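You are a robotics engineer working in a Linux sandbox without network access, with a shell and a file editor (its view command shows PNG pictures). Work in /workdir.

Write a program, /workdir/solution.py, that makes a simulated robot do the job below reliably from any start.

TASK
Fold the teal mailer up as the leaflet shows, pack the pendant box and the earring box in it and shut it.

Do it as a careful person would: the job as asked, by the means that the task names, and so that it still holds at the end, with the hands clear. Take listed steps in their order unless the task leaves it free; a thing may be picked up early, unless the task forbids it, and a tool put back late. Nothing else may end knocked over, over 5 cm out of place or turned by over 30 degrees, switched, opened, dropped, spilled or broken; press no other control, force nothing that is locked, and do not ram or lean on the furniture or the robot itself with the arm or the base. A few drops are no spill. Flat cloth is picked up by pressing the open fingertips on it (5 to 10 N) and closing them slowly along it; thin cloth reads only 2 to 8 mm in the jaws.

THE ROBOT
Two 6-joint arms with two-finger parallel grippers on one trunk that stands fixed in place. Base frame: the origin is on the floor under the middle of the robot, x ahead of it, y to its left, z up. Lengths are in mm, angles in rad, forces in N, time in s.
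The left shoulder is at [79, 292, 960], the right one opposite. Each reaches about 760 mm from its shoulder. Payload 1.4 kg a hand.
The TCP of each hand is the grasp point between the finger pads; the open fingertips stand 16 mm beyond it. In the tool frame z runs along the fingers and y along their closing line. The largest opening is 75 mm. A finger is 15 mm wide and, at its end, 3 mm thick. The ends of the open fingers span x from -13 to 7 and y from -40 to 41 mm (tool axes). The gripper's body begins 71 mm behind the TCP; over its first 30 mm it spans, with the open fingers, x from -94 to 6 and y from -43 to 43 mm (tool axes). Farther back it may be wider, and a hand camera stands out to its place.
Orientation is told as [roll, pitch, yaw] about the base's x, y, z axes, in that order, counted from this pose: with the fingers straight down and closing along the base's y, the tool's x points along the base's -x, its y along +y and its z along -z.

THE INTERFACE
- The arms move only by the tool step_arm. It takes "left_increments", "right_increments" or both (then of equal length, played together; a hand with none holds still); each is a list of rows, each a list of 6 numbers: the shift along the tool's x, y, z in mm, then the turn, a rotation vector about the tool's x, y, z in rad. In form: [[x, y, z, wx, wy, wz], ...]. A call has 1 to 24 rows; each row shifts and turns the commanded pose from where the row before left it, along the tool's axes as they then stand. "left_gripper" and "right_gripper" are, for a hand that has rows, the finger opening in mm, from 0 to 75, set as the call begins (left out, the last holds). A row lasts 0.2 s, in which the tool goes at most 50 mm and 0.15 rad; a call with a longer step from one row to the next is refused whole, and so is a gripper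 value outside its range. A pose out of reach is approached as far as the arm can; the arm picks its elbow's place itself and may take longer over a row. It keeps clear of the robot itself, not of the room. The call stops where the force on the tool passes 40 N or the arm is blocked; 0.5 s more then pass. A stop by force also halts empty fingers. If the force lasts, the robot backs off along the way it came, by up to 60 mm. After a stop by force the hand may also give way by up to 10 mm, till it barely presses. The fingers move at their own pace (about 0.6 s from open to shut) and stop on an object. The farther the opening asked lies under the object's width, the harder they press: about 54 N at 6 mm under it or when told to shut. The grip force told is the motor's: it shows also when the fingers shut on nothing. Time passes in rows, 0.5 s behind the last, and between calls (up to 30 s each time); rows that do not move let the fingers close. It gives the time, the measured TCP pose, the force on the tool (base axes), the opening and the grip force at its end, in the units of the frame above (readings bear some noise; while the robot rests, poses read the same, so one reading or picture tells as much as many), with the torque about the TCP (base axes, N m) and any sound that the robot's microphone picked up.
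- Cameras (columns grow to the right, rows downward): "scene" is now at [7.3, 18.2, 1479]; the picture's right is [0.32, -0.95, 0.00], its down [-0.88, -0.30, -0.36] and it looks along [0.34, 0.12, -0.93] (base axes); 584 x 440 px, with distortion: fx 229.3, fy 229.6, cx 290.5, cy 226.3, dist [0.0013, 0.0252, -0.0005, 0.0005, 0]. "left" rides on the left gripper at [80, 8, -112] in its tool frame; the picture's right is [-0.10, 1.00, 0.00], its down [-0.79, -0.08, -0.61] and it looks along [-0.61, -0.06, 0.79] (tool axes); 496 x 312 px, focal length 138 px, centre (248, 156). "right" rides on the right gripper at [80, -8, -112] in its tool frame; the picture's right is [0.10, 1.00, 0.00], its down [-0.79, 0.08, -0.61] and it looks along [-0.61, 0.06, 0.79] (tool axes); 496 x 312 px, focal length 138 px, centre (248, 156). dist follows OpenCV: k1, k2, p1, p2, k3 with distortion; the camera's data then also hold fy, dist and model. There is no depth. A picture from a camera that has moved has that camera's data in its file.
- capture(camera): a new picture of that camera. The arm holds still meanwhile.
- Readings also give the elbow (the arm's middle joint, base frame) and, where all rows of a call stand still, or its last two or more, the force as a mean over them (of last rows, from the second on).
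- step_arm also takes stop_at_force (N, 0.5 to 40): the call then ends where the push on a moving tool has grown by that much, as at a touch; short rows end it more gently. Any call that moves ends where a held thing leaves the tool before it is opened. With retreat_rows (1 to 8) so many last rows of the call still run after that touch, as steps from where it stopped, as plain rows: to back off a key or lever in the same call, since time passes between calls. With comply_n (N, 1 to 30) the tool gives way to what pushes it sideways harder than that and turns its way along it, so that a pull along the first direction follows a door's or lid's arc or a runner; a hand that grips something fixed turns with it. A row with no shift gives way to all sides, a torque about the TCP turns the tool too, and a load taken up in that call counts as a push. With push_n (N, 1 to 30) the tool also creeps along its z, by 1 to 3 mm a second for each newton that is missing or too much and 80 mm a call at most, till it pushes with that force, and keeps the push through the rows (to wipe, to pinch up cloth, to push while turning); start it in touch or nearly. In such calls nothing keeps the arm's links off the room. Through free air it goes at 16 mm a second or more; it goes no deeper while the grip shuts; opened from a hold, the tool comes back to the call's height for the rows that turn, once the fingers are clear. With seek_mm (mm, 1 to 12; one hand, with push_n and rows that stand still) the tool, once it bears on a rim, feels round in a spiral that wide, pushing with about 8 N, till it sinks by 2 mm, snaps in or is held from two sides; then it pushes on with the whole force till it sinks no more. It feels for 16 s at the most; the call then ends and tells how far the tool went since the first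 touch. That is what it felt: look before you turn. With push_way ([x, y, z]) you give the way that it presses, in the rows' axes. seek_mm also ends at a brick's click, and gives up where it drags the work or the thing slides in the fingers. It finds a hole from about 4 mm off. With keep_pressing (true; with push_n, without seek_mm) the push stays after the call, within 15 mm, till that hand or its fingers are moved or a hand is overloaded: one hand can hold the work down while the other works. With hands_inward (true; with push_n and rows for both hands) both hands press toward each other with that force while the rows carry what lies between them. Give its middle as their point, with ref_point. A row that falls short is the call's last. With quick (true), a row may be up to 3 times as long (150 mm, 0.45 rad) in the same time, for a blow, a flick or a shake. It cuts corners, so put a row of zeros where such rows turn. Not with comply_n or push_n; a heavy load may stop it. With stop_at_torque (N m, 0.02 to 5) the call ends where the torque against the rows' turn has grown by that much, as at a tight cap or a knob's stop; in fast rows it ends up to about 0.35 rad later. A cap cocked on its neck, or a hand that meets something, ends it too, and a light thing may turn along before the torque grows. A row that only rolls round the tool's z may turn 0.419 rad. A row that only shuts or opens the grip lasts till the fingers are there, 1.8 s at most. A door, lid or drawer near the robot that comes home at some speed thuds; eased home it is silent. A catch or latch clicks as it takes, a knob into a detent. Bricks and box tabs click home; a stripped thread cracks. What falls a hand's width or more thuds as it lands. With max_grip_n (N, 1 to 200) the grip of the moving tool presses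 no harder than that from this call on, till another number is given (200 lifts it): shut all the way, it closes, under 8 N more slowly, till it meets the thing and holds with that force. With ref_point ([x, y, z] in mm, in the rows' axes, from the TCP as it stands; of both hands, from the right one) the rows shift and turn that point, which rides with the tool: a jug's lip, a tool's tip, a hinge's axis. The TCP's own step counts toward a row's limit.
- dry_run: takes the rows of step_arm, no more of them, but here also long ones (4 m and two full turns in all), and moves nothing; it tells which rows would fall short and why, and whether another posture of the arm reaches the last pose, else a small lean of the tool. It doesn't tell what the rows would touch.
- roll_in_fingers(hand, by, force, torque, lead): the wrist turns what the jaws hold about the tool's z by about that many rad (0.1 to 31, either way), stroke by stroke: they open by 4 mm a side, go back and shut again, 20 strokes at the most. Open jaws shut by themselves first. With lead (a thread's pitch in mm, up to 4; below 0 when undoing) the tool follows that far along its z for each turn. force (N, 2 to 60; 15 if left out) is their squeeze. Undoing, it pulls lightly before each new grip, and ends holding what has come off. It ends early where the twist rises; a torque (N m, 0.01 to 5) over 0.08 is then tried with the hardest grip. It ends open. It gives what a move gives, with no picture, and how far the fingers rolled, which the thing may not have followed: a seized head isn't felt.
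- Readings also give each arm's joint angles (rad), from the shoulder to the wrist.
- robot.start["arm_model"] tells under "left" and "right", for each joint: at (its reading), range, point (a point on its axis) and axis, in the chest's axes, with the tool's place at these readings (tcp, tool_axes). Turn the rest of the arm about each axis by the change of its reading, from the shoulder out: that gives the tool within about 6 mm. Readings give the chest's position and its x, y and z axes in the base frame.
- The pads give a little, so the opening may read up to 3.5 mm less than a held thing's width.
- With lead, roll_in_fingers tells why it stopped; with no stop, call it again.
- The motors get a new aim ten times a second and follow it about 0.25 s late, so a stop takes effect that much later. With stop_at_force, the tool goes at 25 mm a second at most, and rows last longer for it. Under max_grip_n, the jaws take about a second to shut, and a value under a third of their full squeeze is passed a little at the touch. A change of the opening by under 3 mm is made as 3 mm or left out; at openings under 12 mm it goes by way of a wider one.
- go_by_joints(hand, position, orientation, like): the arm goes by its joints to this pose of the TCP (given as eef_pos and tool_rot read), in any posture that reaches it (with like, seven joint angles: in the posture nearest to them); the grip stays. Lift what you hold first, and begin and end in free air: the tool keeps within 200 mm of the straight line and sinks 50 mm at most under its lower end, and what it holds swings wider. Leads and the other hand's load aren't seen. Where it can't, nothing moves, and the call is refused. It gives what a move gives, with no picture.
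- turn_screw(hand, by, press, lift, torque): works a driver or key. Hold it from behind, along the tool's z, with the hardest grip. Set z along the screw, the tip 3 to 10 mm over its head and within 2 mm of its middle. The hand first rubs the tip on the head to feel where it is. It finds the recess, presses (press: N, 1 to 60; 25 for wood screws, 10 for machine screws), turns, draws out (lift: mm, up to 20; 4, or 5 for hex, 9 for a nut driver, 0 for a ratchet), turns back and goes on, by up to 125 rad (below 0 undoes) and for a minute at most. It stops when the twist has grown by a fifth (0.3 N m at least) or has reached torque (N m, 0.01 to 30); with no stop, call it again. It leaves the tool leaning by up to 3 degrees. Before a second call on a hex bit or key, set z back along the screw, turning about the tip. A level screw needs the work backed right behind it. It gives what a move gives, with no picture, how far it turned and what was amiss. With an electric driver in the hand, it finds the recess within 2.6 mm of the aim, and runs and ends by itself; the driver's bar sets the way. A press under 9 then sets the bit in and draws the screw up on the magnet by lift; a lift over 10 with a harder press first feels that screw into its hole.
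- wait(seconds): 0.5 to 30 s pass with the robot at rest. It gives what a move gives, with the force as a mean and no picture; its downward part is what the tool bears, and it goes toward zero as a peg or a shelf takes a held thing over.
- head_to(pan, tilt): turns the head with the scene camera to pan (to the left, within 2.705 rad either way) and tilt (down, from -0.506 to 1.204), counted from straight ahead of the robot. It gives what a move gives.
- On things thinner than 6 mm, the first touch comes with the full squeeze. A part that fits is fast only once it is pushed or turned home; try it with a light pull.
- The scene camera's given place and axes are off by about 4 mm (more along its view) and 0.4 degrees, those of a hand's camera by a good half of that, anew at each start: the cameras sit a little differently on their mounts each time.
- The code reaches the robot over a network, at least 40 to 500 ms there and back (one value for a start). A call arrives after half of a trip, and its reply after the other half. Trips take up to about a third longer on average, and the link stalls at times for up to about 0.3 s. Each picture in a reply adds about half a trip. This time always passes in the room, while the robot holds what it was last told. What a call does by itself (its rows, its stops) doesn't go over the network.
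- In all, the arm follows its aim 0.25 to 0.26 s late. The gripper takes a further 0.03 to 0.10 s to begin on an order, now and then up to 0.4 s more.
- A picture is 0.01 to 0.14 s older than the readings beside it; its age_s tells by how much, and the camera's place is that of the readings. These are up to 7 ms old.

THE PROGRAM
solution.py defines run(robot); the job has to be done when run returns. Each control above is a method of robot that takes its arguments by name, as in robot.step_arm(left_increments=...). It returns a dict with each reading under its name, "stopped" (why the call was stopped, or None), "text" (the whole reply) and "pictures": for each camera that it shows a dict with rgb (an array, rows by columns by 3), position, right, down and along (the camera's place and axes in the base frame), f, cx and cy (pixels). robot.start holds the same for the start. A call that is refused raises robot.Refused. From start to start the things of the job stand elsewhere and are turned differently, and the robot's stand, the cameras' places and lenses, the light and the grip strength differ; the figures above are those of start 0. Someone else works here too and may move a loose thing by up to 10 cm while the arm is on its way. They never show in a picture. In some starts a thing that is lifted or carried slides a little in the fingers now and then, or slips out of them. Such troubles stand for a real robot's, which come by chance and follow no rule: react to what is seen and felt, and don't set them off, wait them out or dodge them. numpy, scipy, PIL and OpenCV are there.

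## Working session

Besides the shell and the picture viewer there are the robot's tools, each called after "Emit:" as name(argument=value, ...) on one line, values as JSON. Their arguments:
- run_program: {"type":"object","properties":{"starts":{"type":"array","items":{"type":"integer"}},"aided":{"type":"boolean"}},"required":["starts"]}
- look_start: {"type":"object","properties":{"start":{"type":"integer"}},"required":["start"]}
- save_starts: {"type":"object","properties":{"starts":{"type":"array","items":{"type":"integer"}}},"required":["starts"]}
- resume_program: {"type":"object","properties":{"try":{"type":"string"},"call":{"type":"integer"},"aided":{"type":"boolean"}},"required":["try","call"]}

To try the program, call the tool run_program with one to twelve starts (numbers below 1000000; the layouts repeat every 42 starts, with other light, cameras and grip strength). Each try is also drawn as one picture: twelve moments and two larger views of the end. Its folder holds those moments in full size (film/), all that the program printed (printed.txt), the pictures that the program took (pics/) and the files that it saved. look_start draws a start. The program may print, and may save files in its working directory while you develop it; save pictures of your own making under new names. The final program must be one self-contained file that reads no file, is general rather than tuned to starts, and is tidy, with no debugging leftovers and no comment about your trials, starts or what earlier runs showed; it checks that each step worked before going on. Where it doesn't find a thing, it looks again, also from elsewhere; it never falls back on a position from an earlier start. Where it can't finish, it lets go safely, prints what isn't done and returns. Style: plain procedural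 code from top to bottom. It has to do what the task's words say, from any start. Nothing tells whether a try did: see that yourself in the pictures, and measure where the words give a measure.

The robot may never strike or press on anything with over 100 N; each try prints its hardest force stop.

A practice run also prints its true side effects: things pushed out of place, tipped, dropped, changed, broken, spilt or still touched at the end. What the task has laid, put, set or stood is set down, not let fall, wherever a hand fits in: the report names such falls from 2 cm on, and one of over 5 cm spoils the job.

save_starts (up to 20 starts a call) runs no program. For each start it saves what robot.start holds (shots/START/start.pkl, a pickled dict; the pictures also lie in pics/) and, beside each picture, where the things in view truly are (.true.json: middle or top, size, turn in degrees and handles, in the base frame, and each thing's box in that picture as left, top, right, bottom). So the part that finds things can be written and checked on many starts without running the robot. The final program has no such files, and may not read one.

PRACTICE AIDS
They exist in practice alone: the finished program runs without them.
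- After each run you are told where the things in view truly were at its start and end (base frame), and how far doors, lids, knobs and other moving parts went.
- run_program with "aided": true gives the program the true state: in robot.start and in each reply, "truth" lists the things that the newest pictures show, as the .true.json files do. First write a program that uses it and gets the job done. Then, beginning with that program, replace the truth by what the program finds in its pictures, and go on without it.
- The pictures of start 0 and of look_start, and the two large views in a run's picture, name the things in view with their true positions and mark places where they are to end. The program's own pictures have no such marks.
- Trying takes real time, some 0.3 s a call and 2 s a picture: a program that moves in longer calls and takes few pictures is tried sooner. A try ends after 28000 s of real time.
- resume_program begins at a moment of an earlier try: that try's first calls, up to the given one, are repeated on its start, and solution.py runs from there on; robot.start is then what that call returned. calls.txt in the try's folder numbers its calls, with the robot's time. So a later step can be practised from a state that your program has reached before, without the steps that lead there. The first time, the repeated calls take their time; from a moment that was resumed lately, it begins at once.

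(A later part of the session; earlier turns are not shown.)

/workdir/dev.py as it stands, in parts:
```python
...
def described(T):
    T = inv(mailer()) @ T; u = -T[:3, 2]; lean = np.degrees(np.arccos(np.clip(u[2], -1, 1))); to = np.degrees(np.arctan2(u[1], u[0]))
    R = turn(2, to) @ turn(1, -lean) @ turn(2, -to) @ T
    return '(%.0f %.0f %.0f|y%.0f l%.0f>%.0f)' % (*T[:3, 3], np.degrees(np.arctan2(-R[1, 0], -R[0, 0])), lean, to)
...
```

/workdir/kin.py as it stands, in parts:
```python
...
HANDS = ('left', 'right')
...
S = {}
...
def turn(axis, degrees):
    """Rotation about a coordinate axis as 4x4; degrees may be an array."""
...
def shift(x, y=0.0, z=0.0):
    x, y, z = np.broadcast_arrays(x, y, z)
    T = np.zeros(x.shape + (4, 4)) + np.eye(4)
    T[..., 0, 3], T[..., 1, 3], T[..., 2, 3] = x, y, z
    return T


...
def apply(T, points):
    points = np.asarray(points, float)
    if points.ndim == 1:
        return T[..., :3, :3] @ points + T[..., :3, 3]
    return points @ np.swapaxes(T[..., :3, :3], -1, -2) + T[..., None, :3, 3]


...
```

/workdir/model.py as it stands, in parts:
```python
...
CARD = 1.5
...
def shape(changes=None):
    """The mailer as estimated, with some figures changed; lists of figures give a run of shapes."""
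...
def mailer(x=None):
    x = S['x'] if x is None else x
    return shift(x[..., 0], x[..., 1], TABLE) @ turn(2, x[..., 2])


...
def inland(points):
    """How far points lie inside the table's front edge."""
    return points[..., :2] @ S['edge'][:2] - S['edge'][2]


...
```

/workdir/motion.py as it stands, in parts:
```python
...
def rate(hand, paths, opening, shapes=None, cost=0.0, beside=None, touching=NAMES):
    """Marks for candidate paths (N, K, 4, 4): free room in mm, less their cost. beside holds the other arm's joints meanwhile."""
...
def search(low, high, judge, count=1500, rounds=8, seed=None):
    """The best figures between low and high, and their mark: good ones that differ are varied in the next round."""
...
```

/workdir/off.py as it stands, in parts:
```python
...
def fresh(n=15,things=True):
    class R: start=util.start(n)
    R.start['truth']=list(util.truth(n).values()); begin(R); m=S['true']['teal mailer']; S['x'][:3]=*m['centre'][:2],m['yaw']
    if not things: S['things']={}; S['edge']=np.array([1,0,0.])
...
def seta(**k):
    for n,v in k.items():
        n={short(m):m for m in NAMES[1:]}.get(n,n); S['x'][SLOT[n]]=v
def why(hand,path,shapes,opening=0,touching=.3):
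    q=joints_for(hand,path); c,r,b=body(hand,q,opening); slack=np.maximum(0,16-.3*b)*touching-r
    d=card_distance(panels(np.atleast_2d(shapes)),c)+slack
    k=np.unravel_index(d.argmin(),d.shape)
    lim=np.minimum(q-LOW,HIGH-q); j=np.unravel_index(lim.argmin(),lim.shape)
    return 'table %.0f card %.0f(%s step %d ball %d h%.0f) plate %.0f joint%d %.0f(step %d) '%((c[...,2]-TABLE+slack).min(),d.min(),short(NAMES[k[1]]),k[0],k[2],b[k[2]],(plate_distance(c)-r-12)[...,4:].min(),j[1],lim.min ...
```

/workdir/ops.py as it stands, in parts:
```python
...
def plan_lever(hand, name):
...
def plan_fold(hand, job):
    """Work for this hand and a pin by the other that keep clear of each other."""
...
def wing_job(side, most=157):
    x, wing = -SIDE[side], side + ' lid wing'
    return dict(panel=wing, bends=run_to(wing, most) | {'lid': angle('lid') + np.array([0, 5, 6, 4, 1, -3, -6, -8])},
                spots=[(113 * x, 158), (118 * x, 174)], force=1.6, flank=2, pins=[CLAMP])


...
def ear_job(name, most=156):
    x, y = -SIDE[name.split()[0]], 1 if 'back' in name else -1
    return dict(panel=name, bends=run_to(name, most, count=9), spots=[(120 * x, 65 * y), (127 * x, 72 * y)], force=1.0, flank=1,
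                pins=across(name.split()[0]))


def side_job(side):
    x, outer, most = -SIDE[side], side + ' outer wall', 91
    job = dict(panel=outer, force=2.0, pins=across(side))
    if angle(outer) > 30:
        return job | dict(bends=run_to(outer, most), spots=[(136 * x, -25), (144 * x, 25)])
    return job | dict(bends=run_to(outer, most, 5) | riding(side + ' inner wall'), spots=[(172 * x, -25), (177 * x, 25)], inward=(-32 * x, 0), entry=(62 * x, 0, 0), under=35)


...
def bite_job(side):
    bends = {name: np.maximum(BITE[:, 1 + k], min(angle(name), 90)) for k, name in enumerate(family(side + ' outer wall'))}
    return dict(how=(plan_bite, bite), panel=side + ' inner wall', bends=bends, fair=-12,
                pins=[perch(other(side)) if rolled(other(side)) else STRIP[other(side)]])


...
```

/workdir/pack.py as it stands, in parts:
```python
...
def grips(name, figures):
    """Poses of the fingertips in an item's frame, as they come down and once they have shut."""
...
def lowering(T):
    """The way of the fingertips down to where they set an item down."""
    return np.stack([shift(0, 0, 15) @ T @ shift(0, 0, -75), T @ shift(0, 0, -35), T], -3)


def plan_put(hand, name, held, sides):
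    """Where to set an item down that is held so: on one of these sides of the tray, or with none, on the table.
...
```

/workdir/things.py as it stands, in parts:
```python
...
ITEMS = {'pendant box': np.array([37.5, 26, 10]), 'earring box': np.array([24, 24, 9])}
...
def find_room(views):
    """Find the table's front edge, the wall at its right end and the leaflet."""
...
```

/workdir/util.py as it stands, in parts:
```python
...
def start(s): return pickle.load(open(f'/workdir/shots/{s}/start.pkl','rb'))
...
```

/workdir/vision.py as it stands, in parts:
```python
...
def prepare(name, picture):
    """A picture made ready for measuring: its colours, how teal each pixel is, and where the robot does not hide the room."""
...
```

```bash
cd /workdir && cat > tmp/t3.py <<'E'
import sys; sys.path.insert(0,'/workdir')
from off import *
import things
from things import find_room
for n in range(42):
    fresh(n); T=S['true']
    S['x'][:3]=420,45,-80
    x0=S['x'].copy()
    V=[prepare(k,S['robot'].start['pictures'][k]) for k in ('left','right','scene')]
    th=dict(S['things']); c,m,p,m2=find_room(V); S['things']=th
    m=T['teal mailer']
    o=[n,'corner',c,'edge %.0f'%S['edge'][2],'m',m['centre'][:2],m['yaw'],'in %.0f'%inland(np.array(m['centre'])),'leaf',p]
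    for k in ITEMS:
        if k in T:
            d=np.array(T[k]['centre'][:2])-[60,-300]
            o+=[k[:3],'%.0f %.0f'%(np.linalg.norm(d),(T[k]['yaw']-np.degrees(np.arctan2(d[1],d[0]))+90)%180-90)]
    print(*o)
E
python3 tmp/t3.py
```

```text
0 corner [ 615.6 -438.7  -44.7] edge 122 m [285.0, 130.0] -8.0 in 171 leaf [-530.3  453.8   -0.9] pen 579 57 ear 508 51
1 corner [ 719.9 -433.8  -42.7] edge 169 m [372.0, 20.0] -30.0 in 98 leaf [-662.2  456.1   -2.1] pen 674 78 ear 588 76
2 corner [ 736.7 -208.9   -5. ] edge -144 m [351.0, 150.0] -73.0 in 324 leaf [-64.3 146.6  -3.9] pen 320 74 ear 406 78
3 corner [ 189.3 -457.2  -89.9] edge 188 m [360.0, 166.0] -58.0 in 172 leaf [-590.3  436.9    4.9] pen 274 28 ear 322 43
4 corner [ 680.5 -451.3  -46. ] edge 177 m [350.0, 74.0] -48.0 in 127 leaf [-666.9  470.3   -1.9] pen 688 -36 ear 635 -30
5 corner [ 268.7 -453.8  -90.4] edge 272 m [401.0, 195.0] -84.0 in 127 leaf [-650.1  451.     6.6] pen 480 -45 ear 417 -37
6 corner [ 630.3 -475.   -45.6] edge 118 m [353.0, 25.0] -29.0 in 152 leaf [-506.8  454.6  -11.8] pen 548 -64 ear 632 -67
7 corner [ 627.  -457.8  -46.6] edge 140 m [350.0, 20.0] -60.0 in 127 leaf [-595.9  442.5    4. ] pen 590 -81 ear 679 -82
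8 corner [ 589.  -319.5  -45. ] edge 190 m [271.0, 140.0] -34.0 in 100 leaf [-630.3  436.3   -1.1] pen 636 57 ear 566 52
9 corner [ 657.6 -396.   -43.8] edge 169 m [311.0, 123.0] -55.0 in 135 leaf [-519.1  456.8    1.9] pen 550 -56 ear 628 -60
10 corner [ 644.  -459.7  -45.4] edge 136 m [327.0, 35.0] -63.0 in 121 leaf [-563.6  465.5   -1.8] pen 559 -84 ear 649 -84
11 corner [ 619.2 -444.5  -44.4] edge 116 m [251.0, 101.0] -23.0 in 132 leaf [-639.6  475.7   12.2] pen 587 6 ear 597 15
12 corner [ 714.6 -470.7  -45.1] edge 174 m [372.0, 84.0] -42.0 in 149 leaf [-644.5  459.3   10.5] pen 595 37 ear 650 43
13 corner [ 679.8 -425.5  -45.4] edge 186 m [375.0, 57.0] -65.0 in 121 leaf [-666.1  461.1   -2.1] pen 675 -8 ear 698 -15
14 corner [ 900.5 -702.4  -43.9] edge 119 m [362.0, -5.0] -28.0 in 128 leaf [-870.3  470.9   14.3] pen 502 -61 ear 584 -65
15 corner [ 661.7 -454.8  -45.6] edge 155 m [446.0, 45.0] -75.0 in 196 leaf [-685.7  459.6   -2.9] pen 617 3 ear 623 11
16 corner [ 663.6 -407.2  -45.8] edge 192 m [331.0, 112.0] -9.0 in 123 leaf [-649.5  426.7    0.9] pen 569 -29 ear 622 -36
17 corner [ 673.2 -423.9  -45.5] edge 183 m [416.0, 91.0] -36.0 in 178 leaf [-571.5  456.7    8. ] pen 583 -63 ear 666 -66
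18 corner [ 606.7 -347.9  -44.8] edge 181 m [326.0, 109.0] -78.0 in 126 leaf [-544.8  460.1   -9.3] pen 571 -35 ear 630 -41
19 corner [ 692.5 -575.1  -48.5] edge 137 m [351.0, 82.0] -61.0 in 180 leaf [-661.6  468.5  -11. ] pen 617 47 ear 683 52
20 corner [ 722.4 -538.8  -44. ] edge 114 m [436.0, -36.0] -19.0 in 163 leaf [-515.1  455.6    3.3] pen 633 -62 ear 715 -65
21 corner [ 699.1 -470.7  -44.6] edge 156 m [439.0, 67.0] -11.0 in 200 leaf [-499.7  453.6  -10.7] pen 568 -81 ear 658 -82
22 corner [ 708.  -639.1  -50.5] edge 141 m [389.0, 6.0] -57.0 in 164 leaf [-747.1  455.6   -4.3] pen 667 68 ear 587 65
23 corner [ 670.2 -442.4  -45.5] edge 168 m [398.0, 44.0] -64.0 in 147 leaf [-692.5  469.7   -3. ] pen 668 -28 ear 628 -21
24 corner [ 609.2 -437.   -45.2] edge 125 m [329.0, 103.0] -39.0 in 181 leaf [-679.5  480.6    8.4] pen 632 17 ear 615 9
25 corner [ 574.1 -399.5  -45.6] edge 130 m [305.0, 92.0] -75.0 in 152 leaf [-545.   493.2   -0.2] pen 454 68 ear 537 73
26 corner [ 257.2 -159.4  -82.3] edge 234 m [334.0, 66.0] -80.0 in 106 leaf [-359.7  383.2   24.1] pen 628 -67 ear 545 -64
27 corner [ 734.4 -395.3  -44.4] edge 232 m [492.0, 124.0] -7.0 in 201 leaf [-495.5  434.3  -11.5] pen 683 -6 ear 703 -13
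28 corner [ 707.  -475.6  -45.8] edge 176 m [366.0, 82.0] -67.0 in 144 leaf [-552.9  460.4    3.7] pen 617 40 ear 674 46
29 corner [ 711.1 -441.7  -48.9] edge 245 m [448.0, 69.0] -51.0 in 138 leaf [-606.1  469.9   19.6] pen 701 -76 ear 613 -75
30 corner [ 584.8 -330.5  -44.3] edge 172 m [279.0, 146.0] -19.0 in 128 leaf [-579.5  453.2   -7.3] pen 487 62 ear 567 67
31 corner [ 674.4 -473.2  -48.6] edge 193 m [373.0, 104.0] -30.0 in 156 leaf [-692.8  453.9   13.2] pen 572 3 ear 579 -6
32 corner [ 574.2 -404.4  -45.3] edge 124 m [280.0, 71.0] -44.0 in 125 leaf [-566.3  444.9    8. ] pen 565 42 ear 513 34
33 corner [239.1 -43.9 -89.4] edge 239 m [357.0, 122.0] -47.0 in 120 leaf [-672.1  282.3  -30.1] pen 653 -57 ear 578 -52
34 corner [ 673.  -367.2  -45. ] edge 216 m [409.0, 157.0] -18.0 in 184 leaf [-691.1  448.    -9.1] pen 616 -70 ear 702 -72
35 corner [ 622.4 -481.2  -45.9] edge 112 m [353.0, 47.0] -57.0 in 174 leaf [-614.7  451.2    7.5] pen 582 -36 ear 642 -42
36 corner [ 668.2 -513.5  -45.7] edge 119 m [341.0, 59.0] -49.0 in 166 leaf [-620.5  446.6   10.5] pen 659 30 ear 624 22
37 corner [ 660.9 -323.7  -45.1] edge 239 m [380.0, 134.0] -12.0 in 124 leaf [-587.5  430.3   -1.6] pen 638 -86 ear 548 -85
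38 corner [ 652.  -470.6  -45.2] edge 131 m [400.0, 17.0] -20.0 in 164 leaf [-685.5  461.4    4.6] pen 620 -71 ear 535 -68
39 corner [ 651.  -409.5  -45.3] edge 175 m [416.0, 74.0] -62.0 in 173 leaf [-638.2  473.     9.9] pen 706 -83 ear 617 -83
40 corner [ 587.  -399.8  -44. ] edge 120 m [300.0, 110.0] -34.0 in 167 leaf [-611.7  453.2    1.7] pen 500 -66 ear 585 -69
41 corner [ 325.2 -513.1  -89.6] edge 322 m [442.0, 131.0] -74.0 in 121 leaf [-610.6  452.1   -2.5] pen 485 70 ear 404 65
```

```bash
cd /workdir && mkdir -p grid && cp kin.py model.py motion.py vision.py ops.py pack.py dev.py off.py util.py grid/ && cat > grid/g.py <<'E'
import sys,itertools,os
os.environ['OMP_NUM_THREADS']=os.environ['OPENBLAS_NUM_THREADS']='1'
from off import *
fresh(15,False)
def F(h,j): return plan_fold(h,j())[0]
def L(n): return max(plan_lever(h,n)[0] for h in HANDS)
def P(n,side):
    return max(plan_put('right',n,grips(n,np.array([[0,0,p,0,0.]]))[1][0],(side,))[0] for p in (-25,0,25))
ops_=[('Lriw',lambda:L('right inner wall'),dict(riw=22)),('Lliw',lambda:L('left inner wall'),dict(liw=22)),('Lllw',lambda:L('left lid wing'),dict(llw=22)),('Lfw',lambda:L('front wall'),dict(fw=22)),
('front',lambda:F('right',front_job),dict(fw=88)),('scoop',lambda:F('left',scoop_job),dict(bw=50)),('back',lambda:F('left',back_job),dict(bw=88)),('flat',lambda:F('left',flatten_job),dict(llw=-4)),
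('lbe',lambda:F('left',lambda:ear_job('left back ear')),dict(lbe=86)),('lfe',lambda:F('left',lambda:ear_job('left front ear')),dict(lfe=86)),('rbe',lambda:F('right',lambda:ear_job('right back ear')),dict(rbe=86)),('rfe',lambda:F('right',lambda:ear_job('right front ear')),dict(rfe=86)),
('sideL',lambda:F('left',lambda:side_job('left')),dict(low=48)),('biteL',lambda:F('left',lambda:bite_job('left')),dict(low=90,lwt=81,liw=99)),
('sideR',lambda:F('right',lambda:side_job('right')),dict(row=48)),('biteR',lambda:F('right',lambda:bite_job('right')),dict(row=90,rwt=81,riw=99)),
('putR',lambda:P('pendant box',1),{}),('putL',lambda:P('earring box',-1),{}),
('wingR',lambda:F('right',lambda:wing_job('right')),dict(rlw=88)),('wingL',lambda:F('left',lambda:wing_job('left')),dict(llw=88)),('tuck',lambda:F('left',tuck_job),dict(tf=40)),('shut',lambda:F('right',shut_job),{})]
G=list(itertools.product((390,420,450),(10,65,120),(-60,-70,-80)))
for p in G[int(sys.argv[1])::2]:
    S['x'][:22]=0; S['x'][:3]=p; o=[]
    for n,f,after in ops_:
        o.append(max(f(),-99)); seta(**after)
    print(*p,*['%.0f'%m for m in o],flush=True)
E
cd grid && (nohup python3 g.py 0 > g0.txt 2>&1 &) ; cd /workdir/grid && (nohup python3 g.py 1 > g1.txt 2>&1 &) ; sleep 100; cat g0.txt g1.txt
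```

```text
390 10 -60 13 12 9 13 6 7 4 14 -3 1 3 5 4 -8 7 -6 -25 -26 4 7 -99 11
390 10 -70 13 13 6 13 8 7 4 14 6 2 6 5 4 -8 9 -6 -26 -21 7 7 -99 12
```

```bash
cd /workdir && grep -n -A4 'def tuck_job' runs/076_start57/solution.py; sed -n '/== 611/,$p' runs/076_start57/out.txt | cut -c1-200 | head -60
```

```text
1379:def tuck_job(most=92):
1380-    bends = there_and_back('tuck flap', most, set_after(most - 6)) | {'lid': np.array([angle('lid'), -3, -6, -9, -12, -6, 0])}
1381-    return dict(how=FORK, panel='tuck flap', bends=bends, width=55, pins=[CLAMP])
1382-
1383-
 887.4 == 611 fold right
 887.4 plan right right lid wing work 7 pin 9
 895.5   look 110/133   WRONG rwt 85(80)
 902.5 clamp left (-34 -46 47|y-0 l43>-177) [-2.3, 0.2, -0.1] 2.7 34.9
 911.4   look 89/116 at 427,47,744,-75 t2 off [-9.5 -0.6 -0.5] WRONG rwt 85(81)
 911.4 push right (117 65 112|y79 l75>-9) (100 19 111|y88 l74>-7) (50 42 115|y57 l76>-37)
 919.2    got (119 63 109|y78 l75>-9)(100 14 111|y86 l74>-7)(52 38 106|y56 l74>-38) [0.6, -2.0, -2.5]
         peek l -5 rlw 148 at 424,48,742,-74 t0
 925.2   look 182/227 l -1 riw 98 rlw 82 at 427,48,743,-75 t1  WRONG rwt 86(81)
 925.2 == 637 fold left
 925.2 plan left left lid wing work 13 pin 6
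 945.0   look 119/137 at 426,47,741,-75 t0 off [-5.8  3.  -0.5] WRONG rwt 86(81)
 952.0 clamp right (7 -48 46|y-180 l45>-2) [0.3, -1.0, 1.7] 2.7 35.0
 960.2   look 93/103 at 430,48,742,-76 t1  WRONG rbe 49(90) rwt 86(81)
 960.2 push left (-116 64 113|y81 l73>168) (-100 21 113|y94 l68>170) (-52 44 116|y127 l76>-144)
 969.5    got (-114 65 117|y81 l75>168)(-100 19 113|y95 l69>170)(-52 48 108|y129 l75>-143) [-1.7, 0.7, 0.2]
         peek l -5 llw 165 at 429,46,742,-77 t0
 975.8   look 135/155 l -2 llw 92 at 432,46,742,-77 t0  WRONG rwt 86(81)
 975.8 == 664 fold left
 975.8 plan left tuck flap work 0, same pin
 975.8 plan left tuck flap work 1 pin 8
 989.3   look 106/125   WRONG rwt 86(81)
 994.5 clamp right (36 -50 44|y180 l45>-1) [1.6, 1.0, 3.6] 2.7 34.5
1001.1   look 31/42 at 435,46,742,-77 t0 off [-8.5  2.5 -0.2] WRONG rwt 86(81)
1001.1 fork left [-0.8 41.7 41.8 31.8 50.4] (-50 60 196|y-179 l42>176) (-50 31 187|y162 l58>-142)
1014.9    got (-47 49 166|y146 l83>-131) (-50 42 168|y145 l82>-132) [-1.4, 0.8, -0.3] 2.4 39.7
         peek l 4 tf 74 rwt 83 riw 96 at 446,45,743,-79 t2
1020.5   look 137/173 fw 90 bw 90 l 0 tf 36 at 437,48,744,-77 t2  
1020.5 == 689 shut 
1039.0   look 114/136 at 436,47,741,-77 t0  
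1039.0 shut left 13.2 [ -0.9 -19.4   0.1  -0.3  13.1]
1042.8 shutting [0 0] 55.2 (1 59 207|y-2 l24>-146) (0 61 204|y-2 l24>-146) [3.7, -1.5, 1.4]
1045.3 shutting [13 63] 61.2 (0 24 189|y-4 l29>-133) (0 21 185|y-4 l29>-134) [2.5, -0.7, 4.4]
         peek l 13 tf 58
1046.9 shutting [17 85] 61.2 (-0 14 168|y-3 l27>-137) (0 14 165|y-3 l27>-138) [-0.7, 1.1, 5.3]
         peek l 18 tf 76
1049.9 shutting [ 24 101] 43.2 (1 4 141|y1 l20>166) (0 2 136|y1 l20>165) [-3.1, 2.4, 1.6]
         peek l 24 tf 89 rlw 84 at 439,47,741,-77 t0
1052.4 shutting [ 36 115] 37.5 (0 -15 122|y-1 l18>-136) (0 -9 120|y-2 l19>-134) [0.9, -1.8, 3.2]
         peek l 43 tf 86 rlw 88 at 445,48,741,-78 t0
1054.8 shutting [ 50 121] 33.0 (2 -23 103|y-2 l30>-103) (-0 -18 104|y-2 l31>-102) [-0.9, 0.4, 4.0]
         peek l 60 tf 71 at 456,50,741,-77 t0
1056.7 shutting [ 65 116] 36.0 (4 -30 84|y-0 l40>-90) (-0 -27 85|y0 l41>-90) [-1.4, 2.3, 3.5]
         peek l 71 tf 65 at 459,50,741,-77 t0
1059.5 shutting [ 70 108] 42.3 (6 -32 87|y0 l19>-93) (-0 -34 83|y0 l19>-90) [-1.7, 3.0, 1.5]
         peek tf 49 at 463,51,742,-75 t0
1061.4 shutting [80 99] 46.2 (7 -36 78|y0 l8>-95) (-0 -39 74|y0 l8>-89) [-3.7, 2.6, 1.2]
         peek l 79
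1063.0 shutting [91 90] 49.2 (8 -36 69|y0 l1>159) (-0 -40 65|y-0 l1>84) [-3.7, 2.1, 4.3]
         peek l 86 tf 44
1064.8   look 97/131 l 67 at 457,53,741,-75 t0  WRONG rlw 81(89)
1070.8   look 62/97 l 50 at 454,63,741,-76 t0 off [-16.8   3.8  -1.4] WRONG l 67(50) tf 39(44)
1070.8 == 727 
1070.8 END real 318 cpu 40
```

```bash
cd /workdir && cat > tmp/t4.py <<'E'
import sys; sys.path.insert(0,'/workdir')
from off import *
fresh(15,False); S['x'][:3]=420,45,-80
seta(fw=89,bw=89,llw=-4,lbe=90,lfe=90,rbe=90,rfe=90,low=90,lwt=81,liw=99,row=90,rwt=81,riw=99)
for n,side in (('pendant box',1),('pendant box',-1),('earring box',1),('earring box',-1)):
  for p in (-45,-25,0,25):
    held=grips(n,np.array([[0,0,p,0,0.]]))[1][0]
    m,pl=plan_put('right',n,held,(side,))
    T=mailer()@pl@held
    print(n,side,p,'%.0f'%m,described(T),why('right',lowering(T),shape(),2*ITEMS[n][1]-10))
E
python3 tmp/t4.py; cat grid/g0.txt grid/g1.txt
```

```text
pendant box 1 -45 -20 (32 -0 13|y180 l44>-0) table 14 card -4(rwt step 2 ball 61 h74) plate 200 joint4 46(step 0) 
pendant box 1 -25 -51 (31 0 19|y180 l38>-0) table 21 card -14(tf step 2 ball 8 h200) plate 197 joint3 46(step 0) 
pendant box 1 0 -45 (31 -0 17|y-0 l13>0) table 20 card -11(l step 2 ball 8 h200) plate 199 joint5 6(step 2) 
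pendant box 1 25 -27 (32 0 13|y0 l22>0) table 16 card -7(riw step 2 ball 54 h50) plate 203 joint5 8(step 2) 
pendant box -1 -45 -55 (-32 0 21|y180 l58>-0) table -11 card -15(tf step 2 ball 8 h200) plate 176 joint4 33(step 0) 
pendant box -1 -25 -59 (-32 0 11|y180 l25>-0) table 13 card -17(tf step 2 ball 8 h200) plate 181 joint2 26(step 0) 
pendant box -1 0 -63 (-33 0 17|y180 l13>0) table 20 card -16(tf step 2 ball 8 h200) plate 177 joint2 1(step 0) 
pendant box -1 25 -71 (-31 0 19|y-0 l12>-0) table 23 card -20(tf step 2 ball 8 h200) plate 190 joint5 -1(step 2) 
earring box 1 -45 -21 (43 0 15|y180 l38>-0) table 17 card -4(l step 2 ball 8 h200) plate 200 joint3 46(step 0) 
earring box 1 -25 -25 (43 0 16|y180 l38>-0) table 18 card -5(tf step 2 ball 8 h200) plate 199 joint3 46(step 0) 
earring box 1 0 -31 (42 0 13|y-0 l13>0) table 17 card -7(rbe step 2 ball 54 h50) plate 201 joint5 7(step 2) 
earring box 1 25 -28 (43 0 16|y0 l37>-0) table 17 card -6(riw step 2 ball 51 h50) plate 210 joint5 13(step 2) 
earring box -1 -45 -58 (-43 -0 18|y180 l58>-0) table -14 card -16(tf step 2 ball 8 h200) plate 173 joint4 34(step 0) 
earring box -1 -25 -58 (-43 0 11|y180 l25>-0) table 13 card -17(tf step 2 ball 8 h200) plate 180 joint2 24(step 0) 
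earring box -1 0 -63 (-44 0 14|y180 l13>0) table 17 card -16(tf step 2 ball 8 h200) plate 175 joint2 -4(step 0) 
earring box -1 25 -70 (-43 -0 16|y-0 l12>-0) table 20 card -19(tf step 2 ball 8 h200) plate 188 joint5 -3(step 2) 
390 10 -60 13 12 9 13 6 7 4 14 -3 1 3 5 4 -8 7 -6 -25 -26 4 7 -99 11
390 10 -70 13 13 6 13 8 7 4 14 6 2 6 5 4 -8 9 -6 -26 -21 7 7 -99 12
```

```bash
cd /workdir && cat > tmp/t4.py <<'E'
import sys; sys.path.insert(0,'/workdir')
from off import *
fresh(15,False)
seta(fw=89,bw=89,llw=-4,lbe=90,lfe=90,rbe=90,rfe=90,low=90,lwt=81,liw=99,row=90,rwt=81,riw=99)
def corners(half): return np.array([(x,y,z) for x in(-1,1) for y in(-1,1) for z in (-1,1)])*half
def plan(hand,name,held,side):
    half=ITEMS[name]
    def frames(f):
        x,y,quarter,yaw,pitch,roll=f.T
        F=shift(x,y)@turn(0,roll)@turn(1,pitch)@turn(2,90*np.floor(quarter)+yaw)
        return shift(0,0,2*CARD-apply(F,corners(half))[...,2].min(1))@F
    def judge(f):
        F=frames(f); c=apply(F,corners(half))
        out=np.maximum(np.abs(c[...,:2])-[71,44],0).max(1).sum(1)+np.maximum(-5-(side*c[...,0]).min(1),0)
        return rate(hand,lowering(mailer()@F@held),2*half[1]+4,None,2*out+np.abs(f[:,3:])@[.03,.2,.3])
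    f,m=search([min(20*side,50*side),-20,0,-20,-13,-10],[max(20*side,50*side),20,3.99,20,13,10],judge,400,6)
    return m,f,frames(f[None])[0]
for pose_ in ((420,45,-80),(420,65,-68)):
 S['x'][:3]=pose_
 for n,side in (('pendant box',1),('pendant box',-1)):
  for p in (-50,-35,-20,0,20,35):
    held=grips(n,np.array([[0,0,p,0,0.]]))[1][0]
    m,f,pl=plan('right',n,held,side)
    T=mailer()@pl@held
    print(n,side,p,'%.0f'%m,f,described(T),why('right',lowering(T),shape(),2*ITEMS[n][1]+4))
E
python3 tmp/t4.py; cat grid/g0.txt grid/g1.txt
```

```text
pendant box 1 -50 5 [ 24.3   4.2   2.    2.2   1.1 -10. ] (24 4 20|y91 l40>-86) table 20 card 8(fw step 2 ball 62 h74) plate 22 joint2 61(step 0) 
pendant box 1 -35 14 [24.9  4.2  1.4  0.2  0.2 -3.1] (25 4 14|y90 l32>-89) table 16 card 13(b step 2 ball 13 h2) plate 36 joint2 56(step 2) 
pendant box 1 -20 12 [23.  -2.4  1.4  0.2 -3.8  8.3] (23 -2 17|y91 l29>-97) table 18 card 15(b step 2 ball 14 h2) plate 36 joint2 49(step 2) 
pendant box 1 0 -0 [33.6  8.5  2.2 -0.2  6.7 10. ] (33 9 17|y-180 l12>-56) table 16 card 6(tf step 2 ball 8 h200) plate 163 joint2 33(step 0) 
pendant box 1 20 -19 [31.4 -4.2  2.7 -2.  13.   7.2] (31 -4 21|y178 l10>-137) table 22 card 1(fw step 2 ball 50 h50) plate 157 joint2 2(step 0) 
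pendant box 1 35 -32 [32.7  0.4  0.6  0.2 -8.7  1. ] (33 0 18|y0 l26>-2) table 20 card -7(rfe step 2 ball 53 h50) plate 201 joint5 10(step 2) 
pendant box -1 -50 5 [-29.8   4.3   1.6   3.    2.4 -10. ] (-30 4 20|y91 l40>-84) table 20 card 8(fw step 2 ball 61 h74) plate 13 joint2 56(step 2) 
pendant box -1 -35 13 [-22.5   4.5   1.9  -1.7  -1.9  -2.8] (-22 4 14|y89 l32>-95) table 15 card 12(b step 2 ball 14 h2) plate 26 joint2 42(step 2) 
pendant box -1 -20 12 [-24.   -2.9   1.5   0.5   0.4   8.2] (-24 -2 15|y90 l28>-89) table 18 card 14(fw step 2 ball 56 h62) plate 30 joint2 42(step 2) 
pendant box -1 0 -1 [-32.7   4.9   2.3  -0.    4.5   8.2] (-33 6 15|y-180 l9>-61) table 15 card 5(fw step 2 ball 56 h62) plate 154 joint2 4(step 0) 
pendant box -1 20 -15 [-33.8   3.3   0.6   2.6  -6.6   9.9] (-33 4 19|y4 l16>-33) table 18 card 2(tf step 2 ball 8 h200) plate 170 joint5 1(step 2) 
pendant box -1 35 -29 [-33.8  -1.5   3.8 -12.9  10.5  -8. ] (-34 -2 22|y-106 l26>-87) table 20 card -6(fw step 2 ball 48 h38) plate 49 joint5 -2(step 2) 
pendant box 1 -50 4 [29.2  4.4  1.1  0.6  3.  -9.8] (29 4 20|y89 l40>-86) table 20 card 6(fw step 2 ball 61 h74) plate 40 joint2 60(step 0) 
pendant box 1 -35 14 [26.   4.4  1.  -2.2 -0.5 -3.6] (26 4 14|y88 l31>-93) table 16 card 13(b step 2 ball 14 h2) plate 50 joint2 51(step 2) 
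pendant box 1 -20 12 [24.2 -0.9  1.2  1.5  0.2  8.9] (24 -0 16|y92 l29>-89) table 18 card 14(l step 2 ball 78 h98) plate 55 joint2 49(step 2) 
pendant box 1 0 -3 [32.5  5.9  2.3  0.9  5.1 10. ] (32 7 16|y-179 l11>-63) table 15 card 4(fw step 2 ball 56 h62) plate 162 joint2 27(step 0) 
pendant box 1 20 -15 [37.6  9.9  2.8  3.5 12.2  9.6] (37 10 22|y-177 l13>-126) table 21 card 5(tf step 2 ball 8 h200) plate 149 joint2 11(step 0) 
pendant box 1 35 -32 [32.8 -4.5  0.8 -0.2 -9.3  1.3] (33 -4 18|y0 l26>-3) table 20 card -7(riw step 2 ball 53 h50) plate 208 joint5 21(step 2) 
pendant box -1 -50 5 [-28.6   4.4   1.1   2.6   2.1 -10. ] (-29 4 20|y91 l40>-85) table 20 card 8(fw step 2 ball 61 h74) plate 21 joint2 56(step 2) 
pendant box -1 -35 12 [-29.4   5.9   1.2  -0.1   5.6  -3.5] (-30 6 16|y88 l32>-81) table 15 card 12(b step 2 ball 13 h2) plate 37 joint2 46(step 2) 
pendant box -1 -20 11 [-32.5  -2.4   1.9   0.7   4.6   8.2] (-33 -2 17|y90 l29>-81) table 17 card 14(l step 2 ball 78 h98) plate 38 joint2 42(step 2) 
pendant box -1 0 -6 [-34.8   7.7   2.2   3.5  10.4  10. ] (-36 9 19|y-176 l14>-43) table 17 card 7(fw step 2 ball 54 h50) plate 142 joint2 19(step 0) 
pendant box -1 20 -8 [-34.5   6.2   0.2  -1.  -13.   10. ] (-34 7 23|y-0 l12>-56) table 21 card 4(tf step 2 ball 8 h200) plate 153 joint5 6(step 2) 
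pendant box -1 35 -23 [-32.    1.3   0.4   0.6 -13.    9.5] (-32 2 24|y2 l24>-22) table 22 card -1(riw step 2 ball 78 h98) plate 164 joint5 12(step 2) 
390 10 -60 13 12 9 13 6 7 4 14 -3 1 3 5 4 -8 7 -6 -25 -26 4 7 -99 11
390 10 -80 13 13 -38 12 0 6 3 13 8 7 8 4 8 -5 8 -5 -27 -16 9 6 -59 12
390 10 -70 13 13 6 13 8 7 4 14 6 2 6 5 4 -8 9 -6 -26 -21 7 7 -99 12
390 65 -60 13 13 11 13 10 6 2 14 -2 -1 -27 6 2 -15 8 -6 -27 -64 4 5 -99 -1
```

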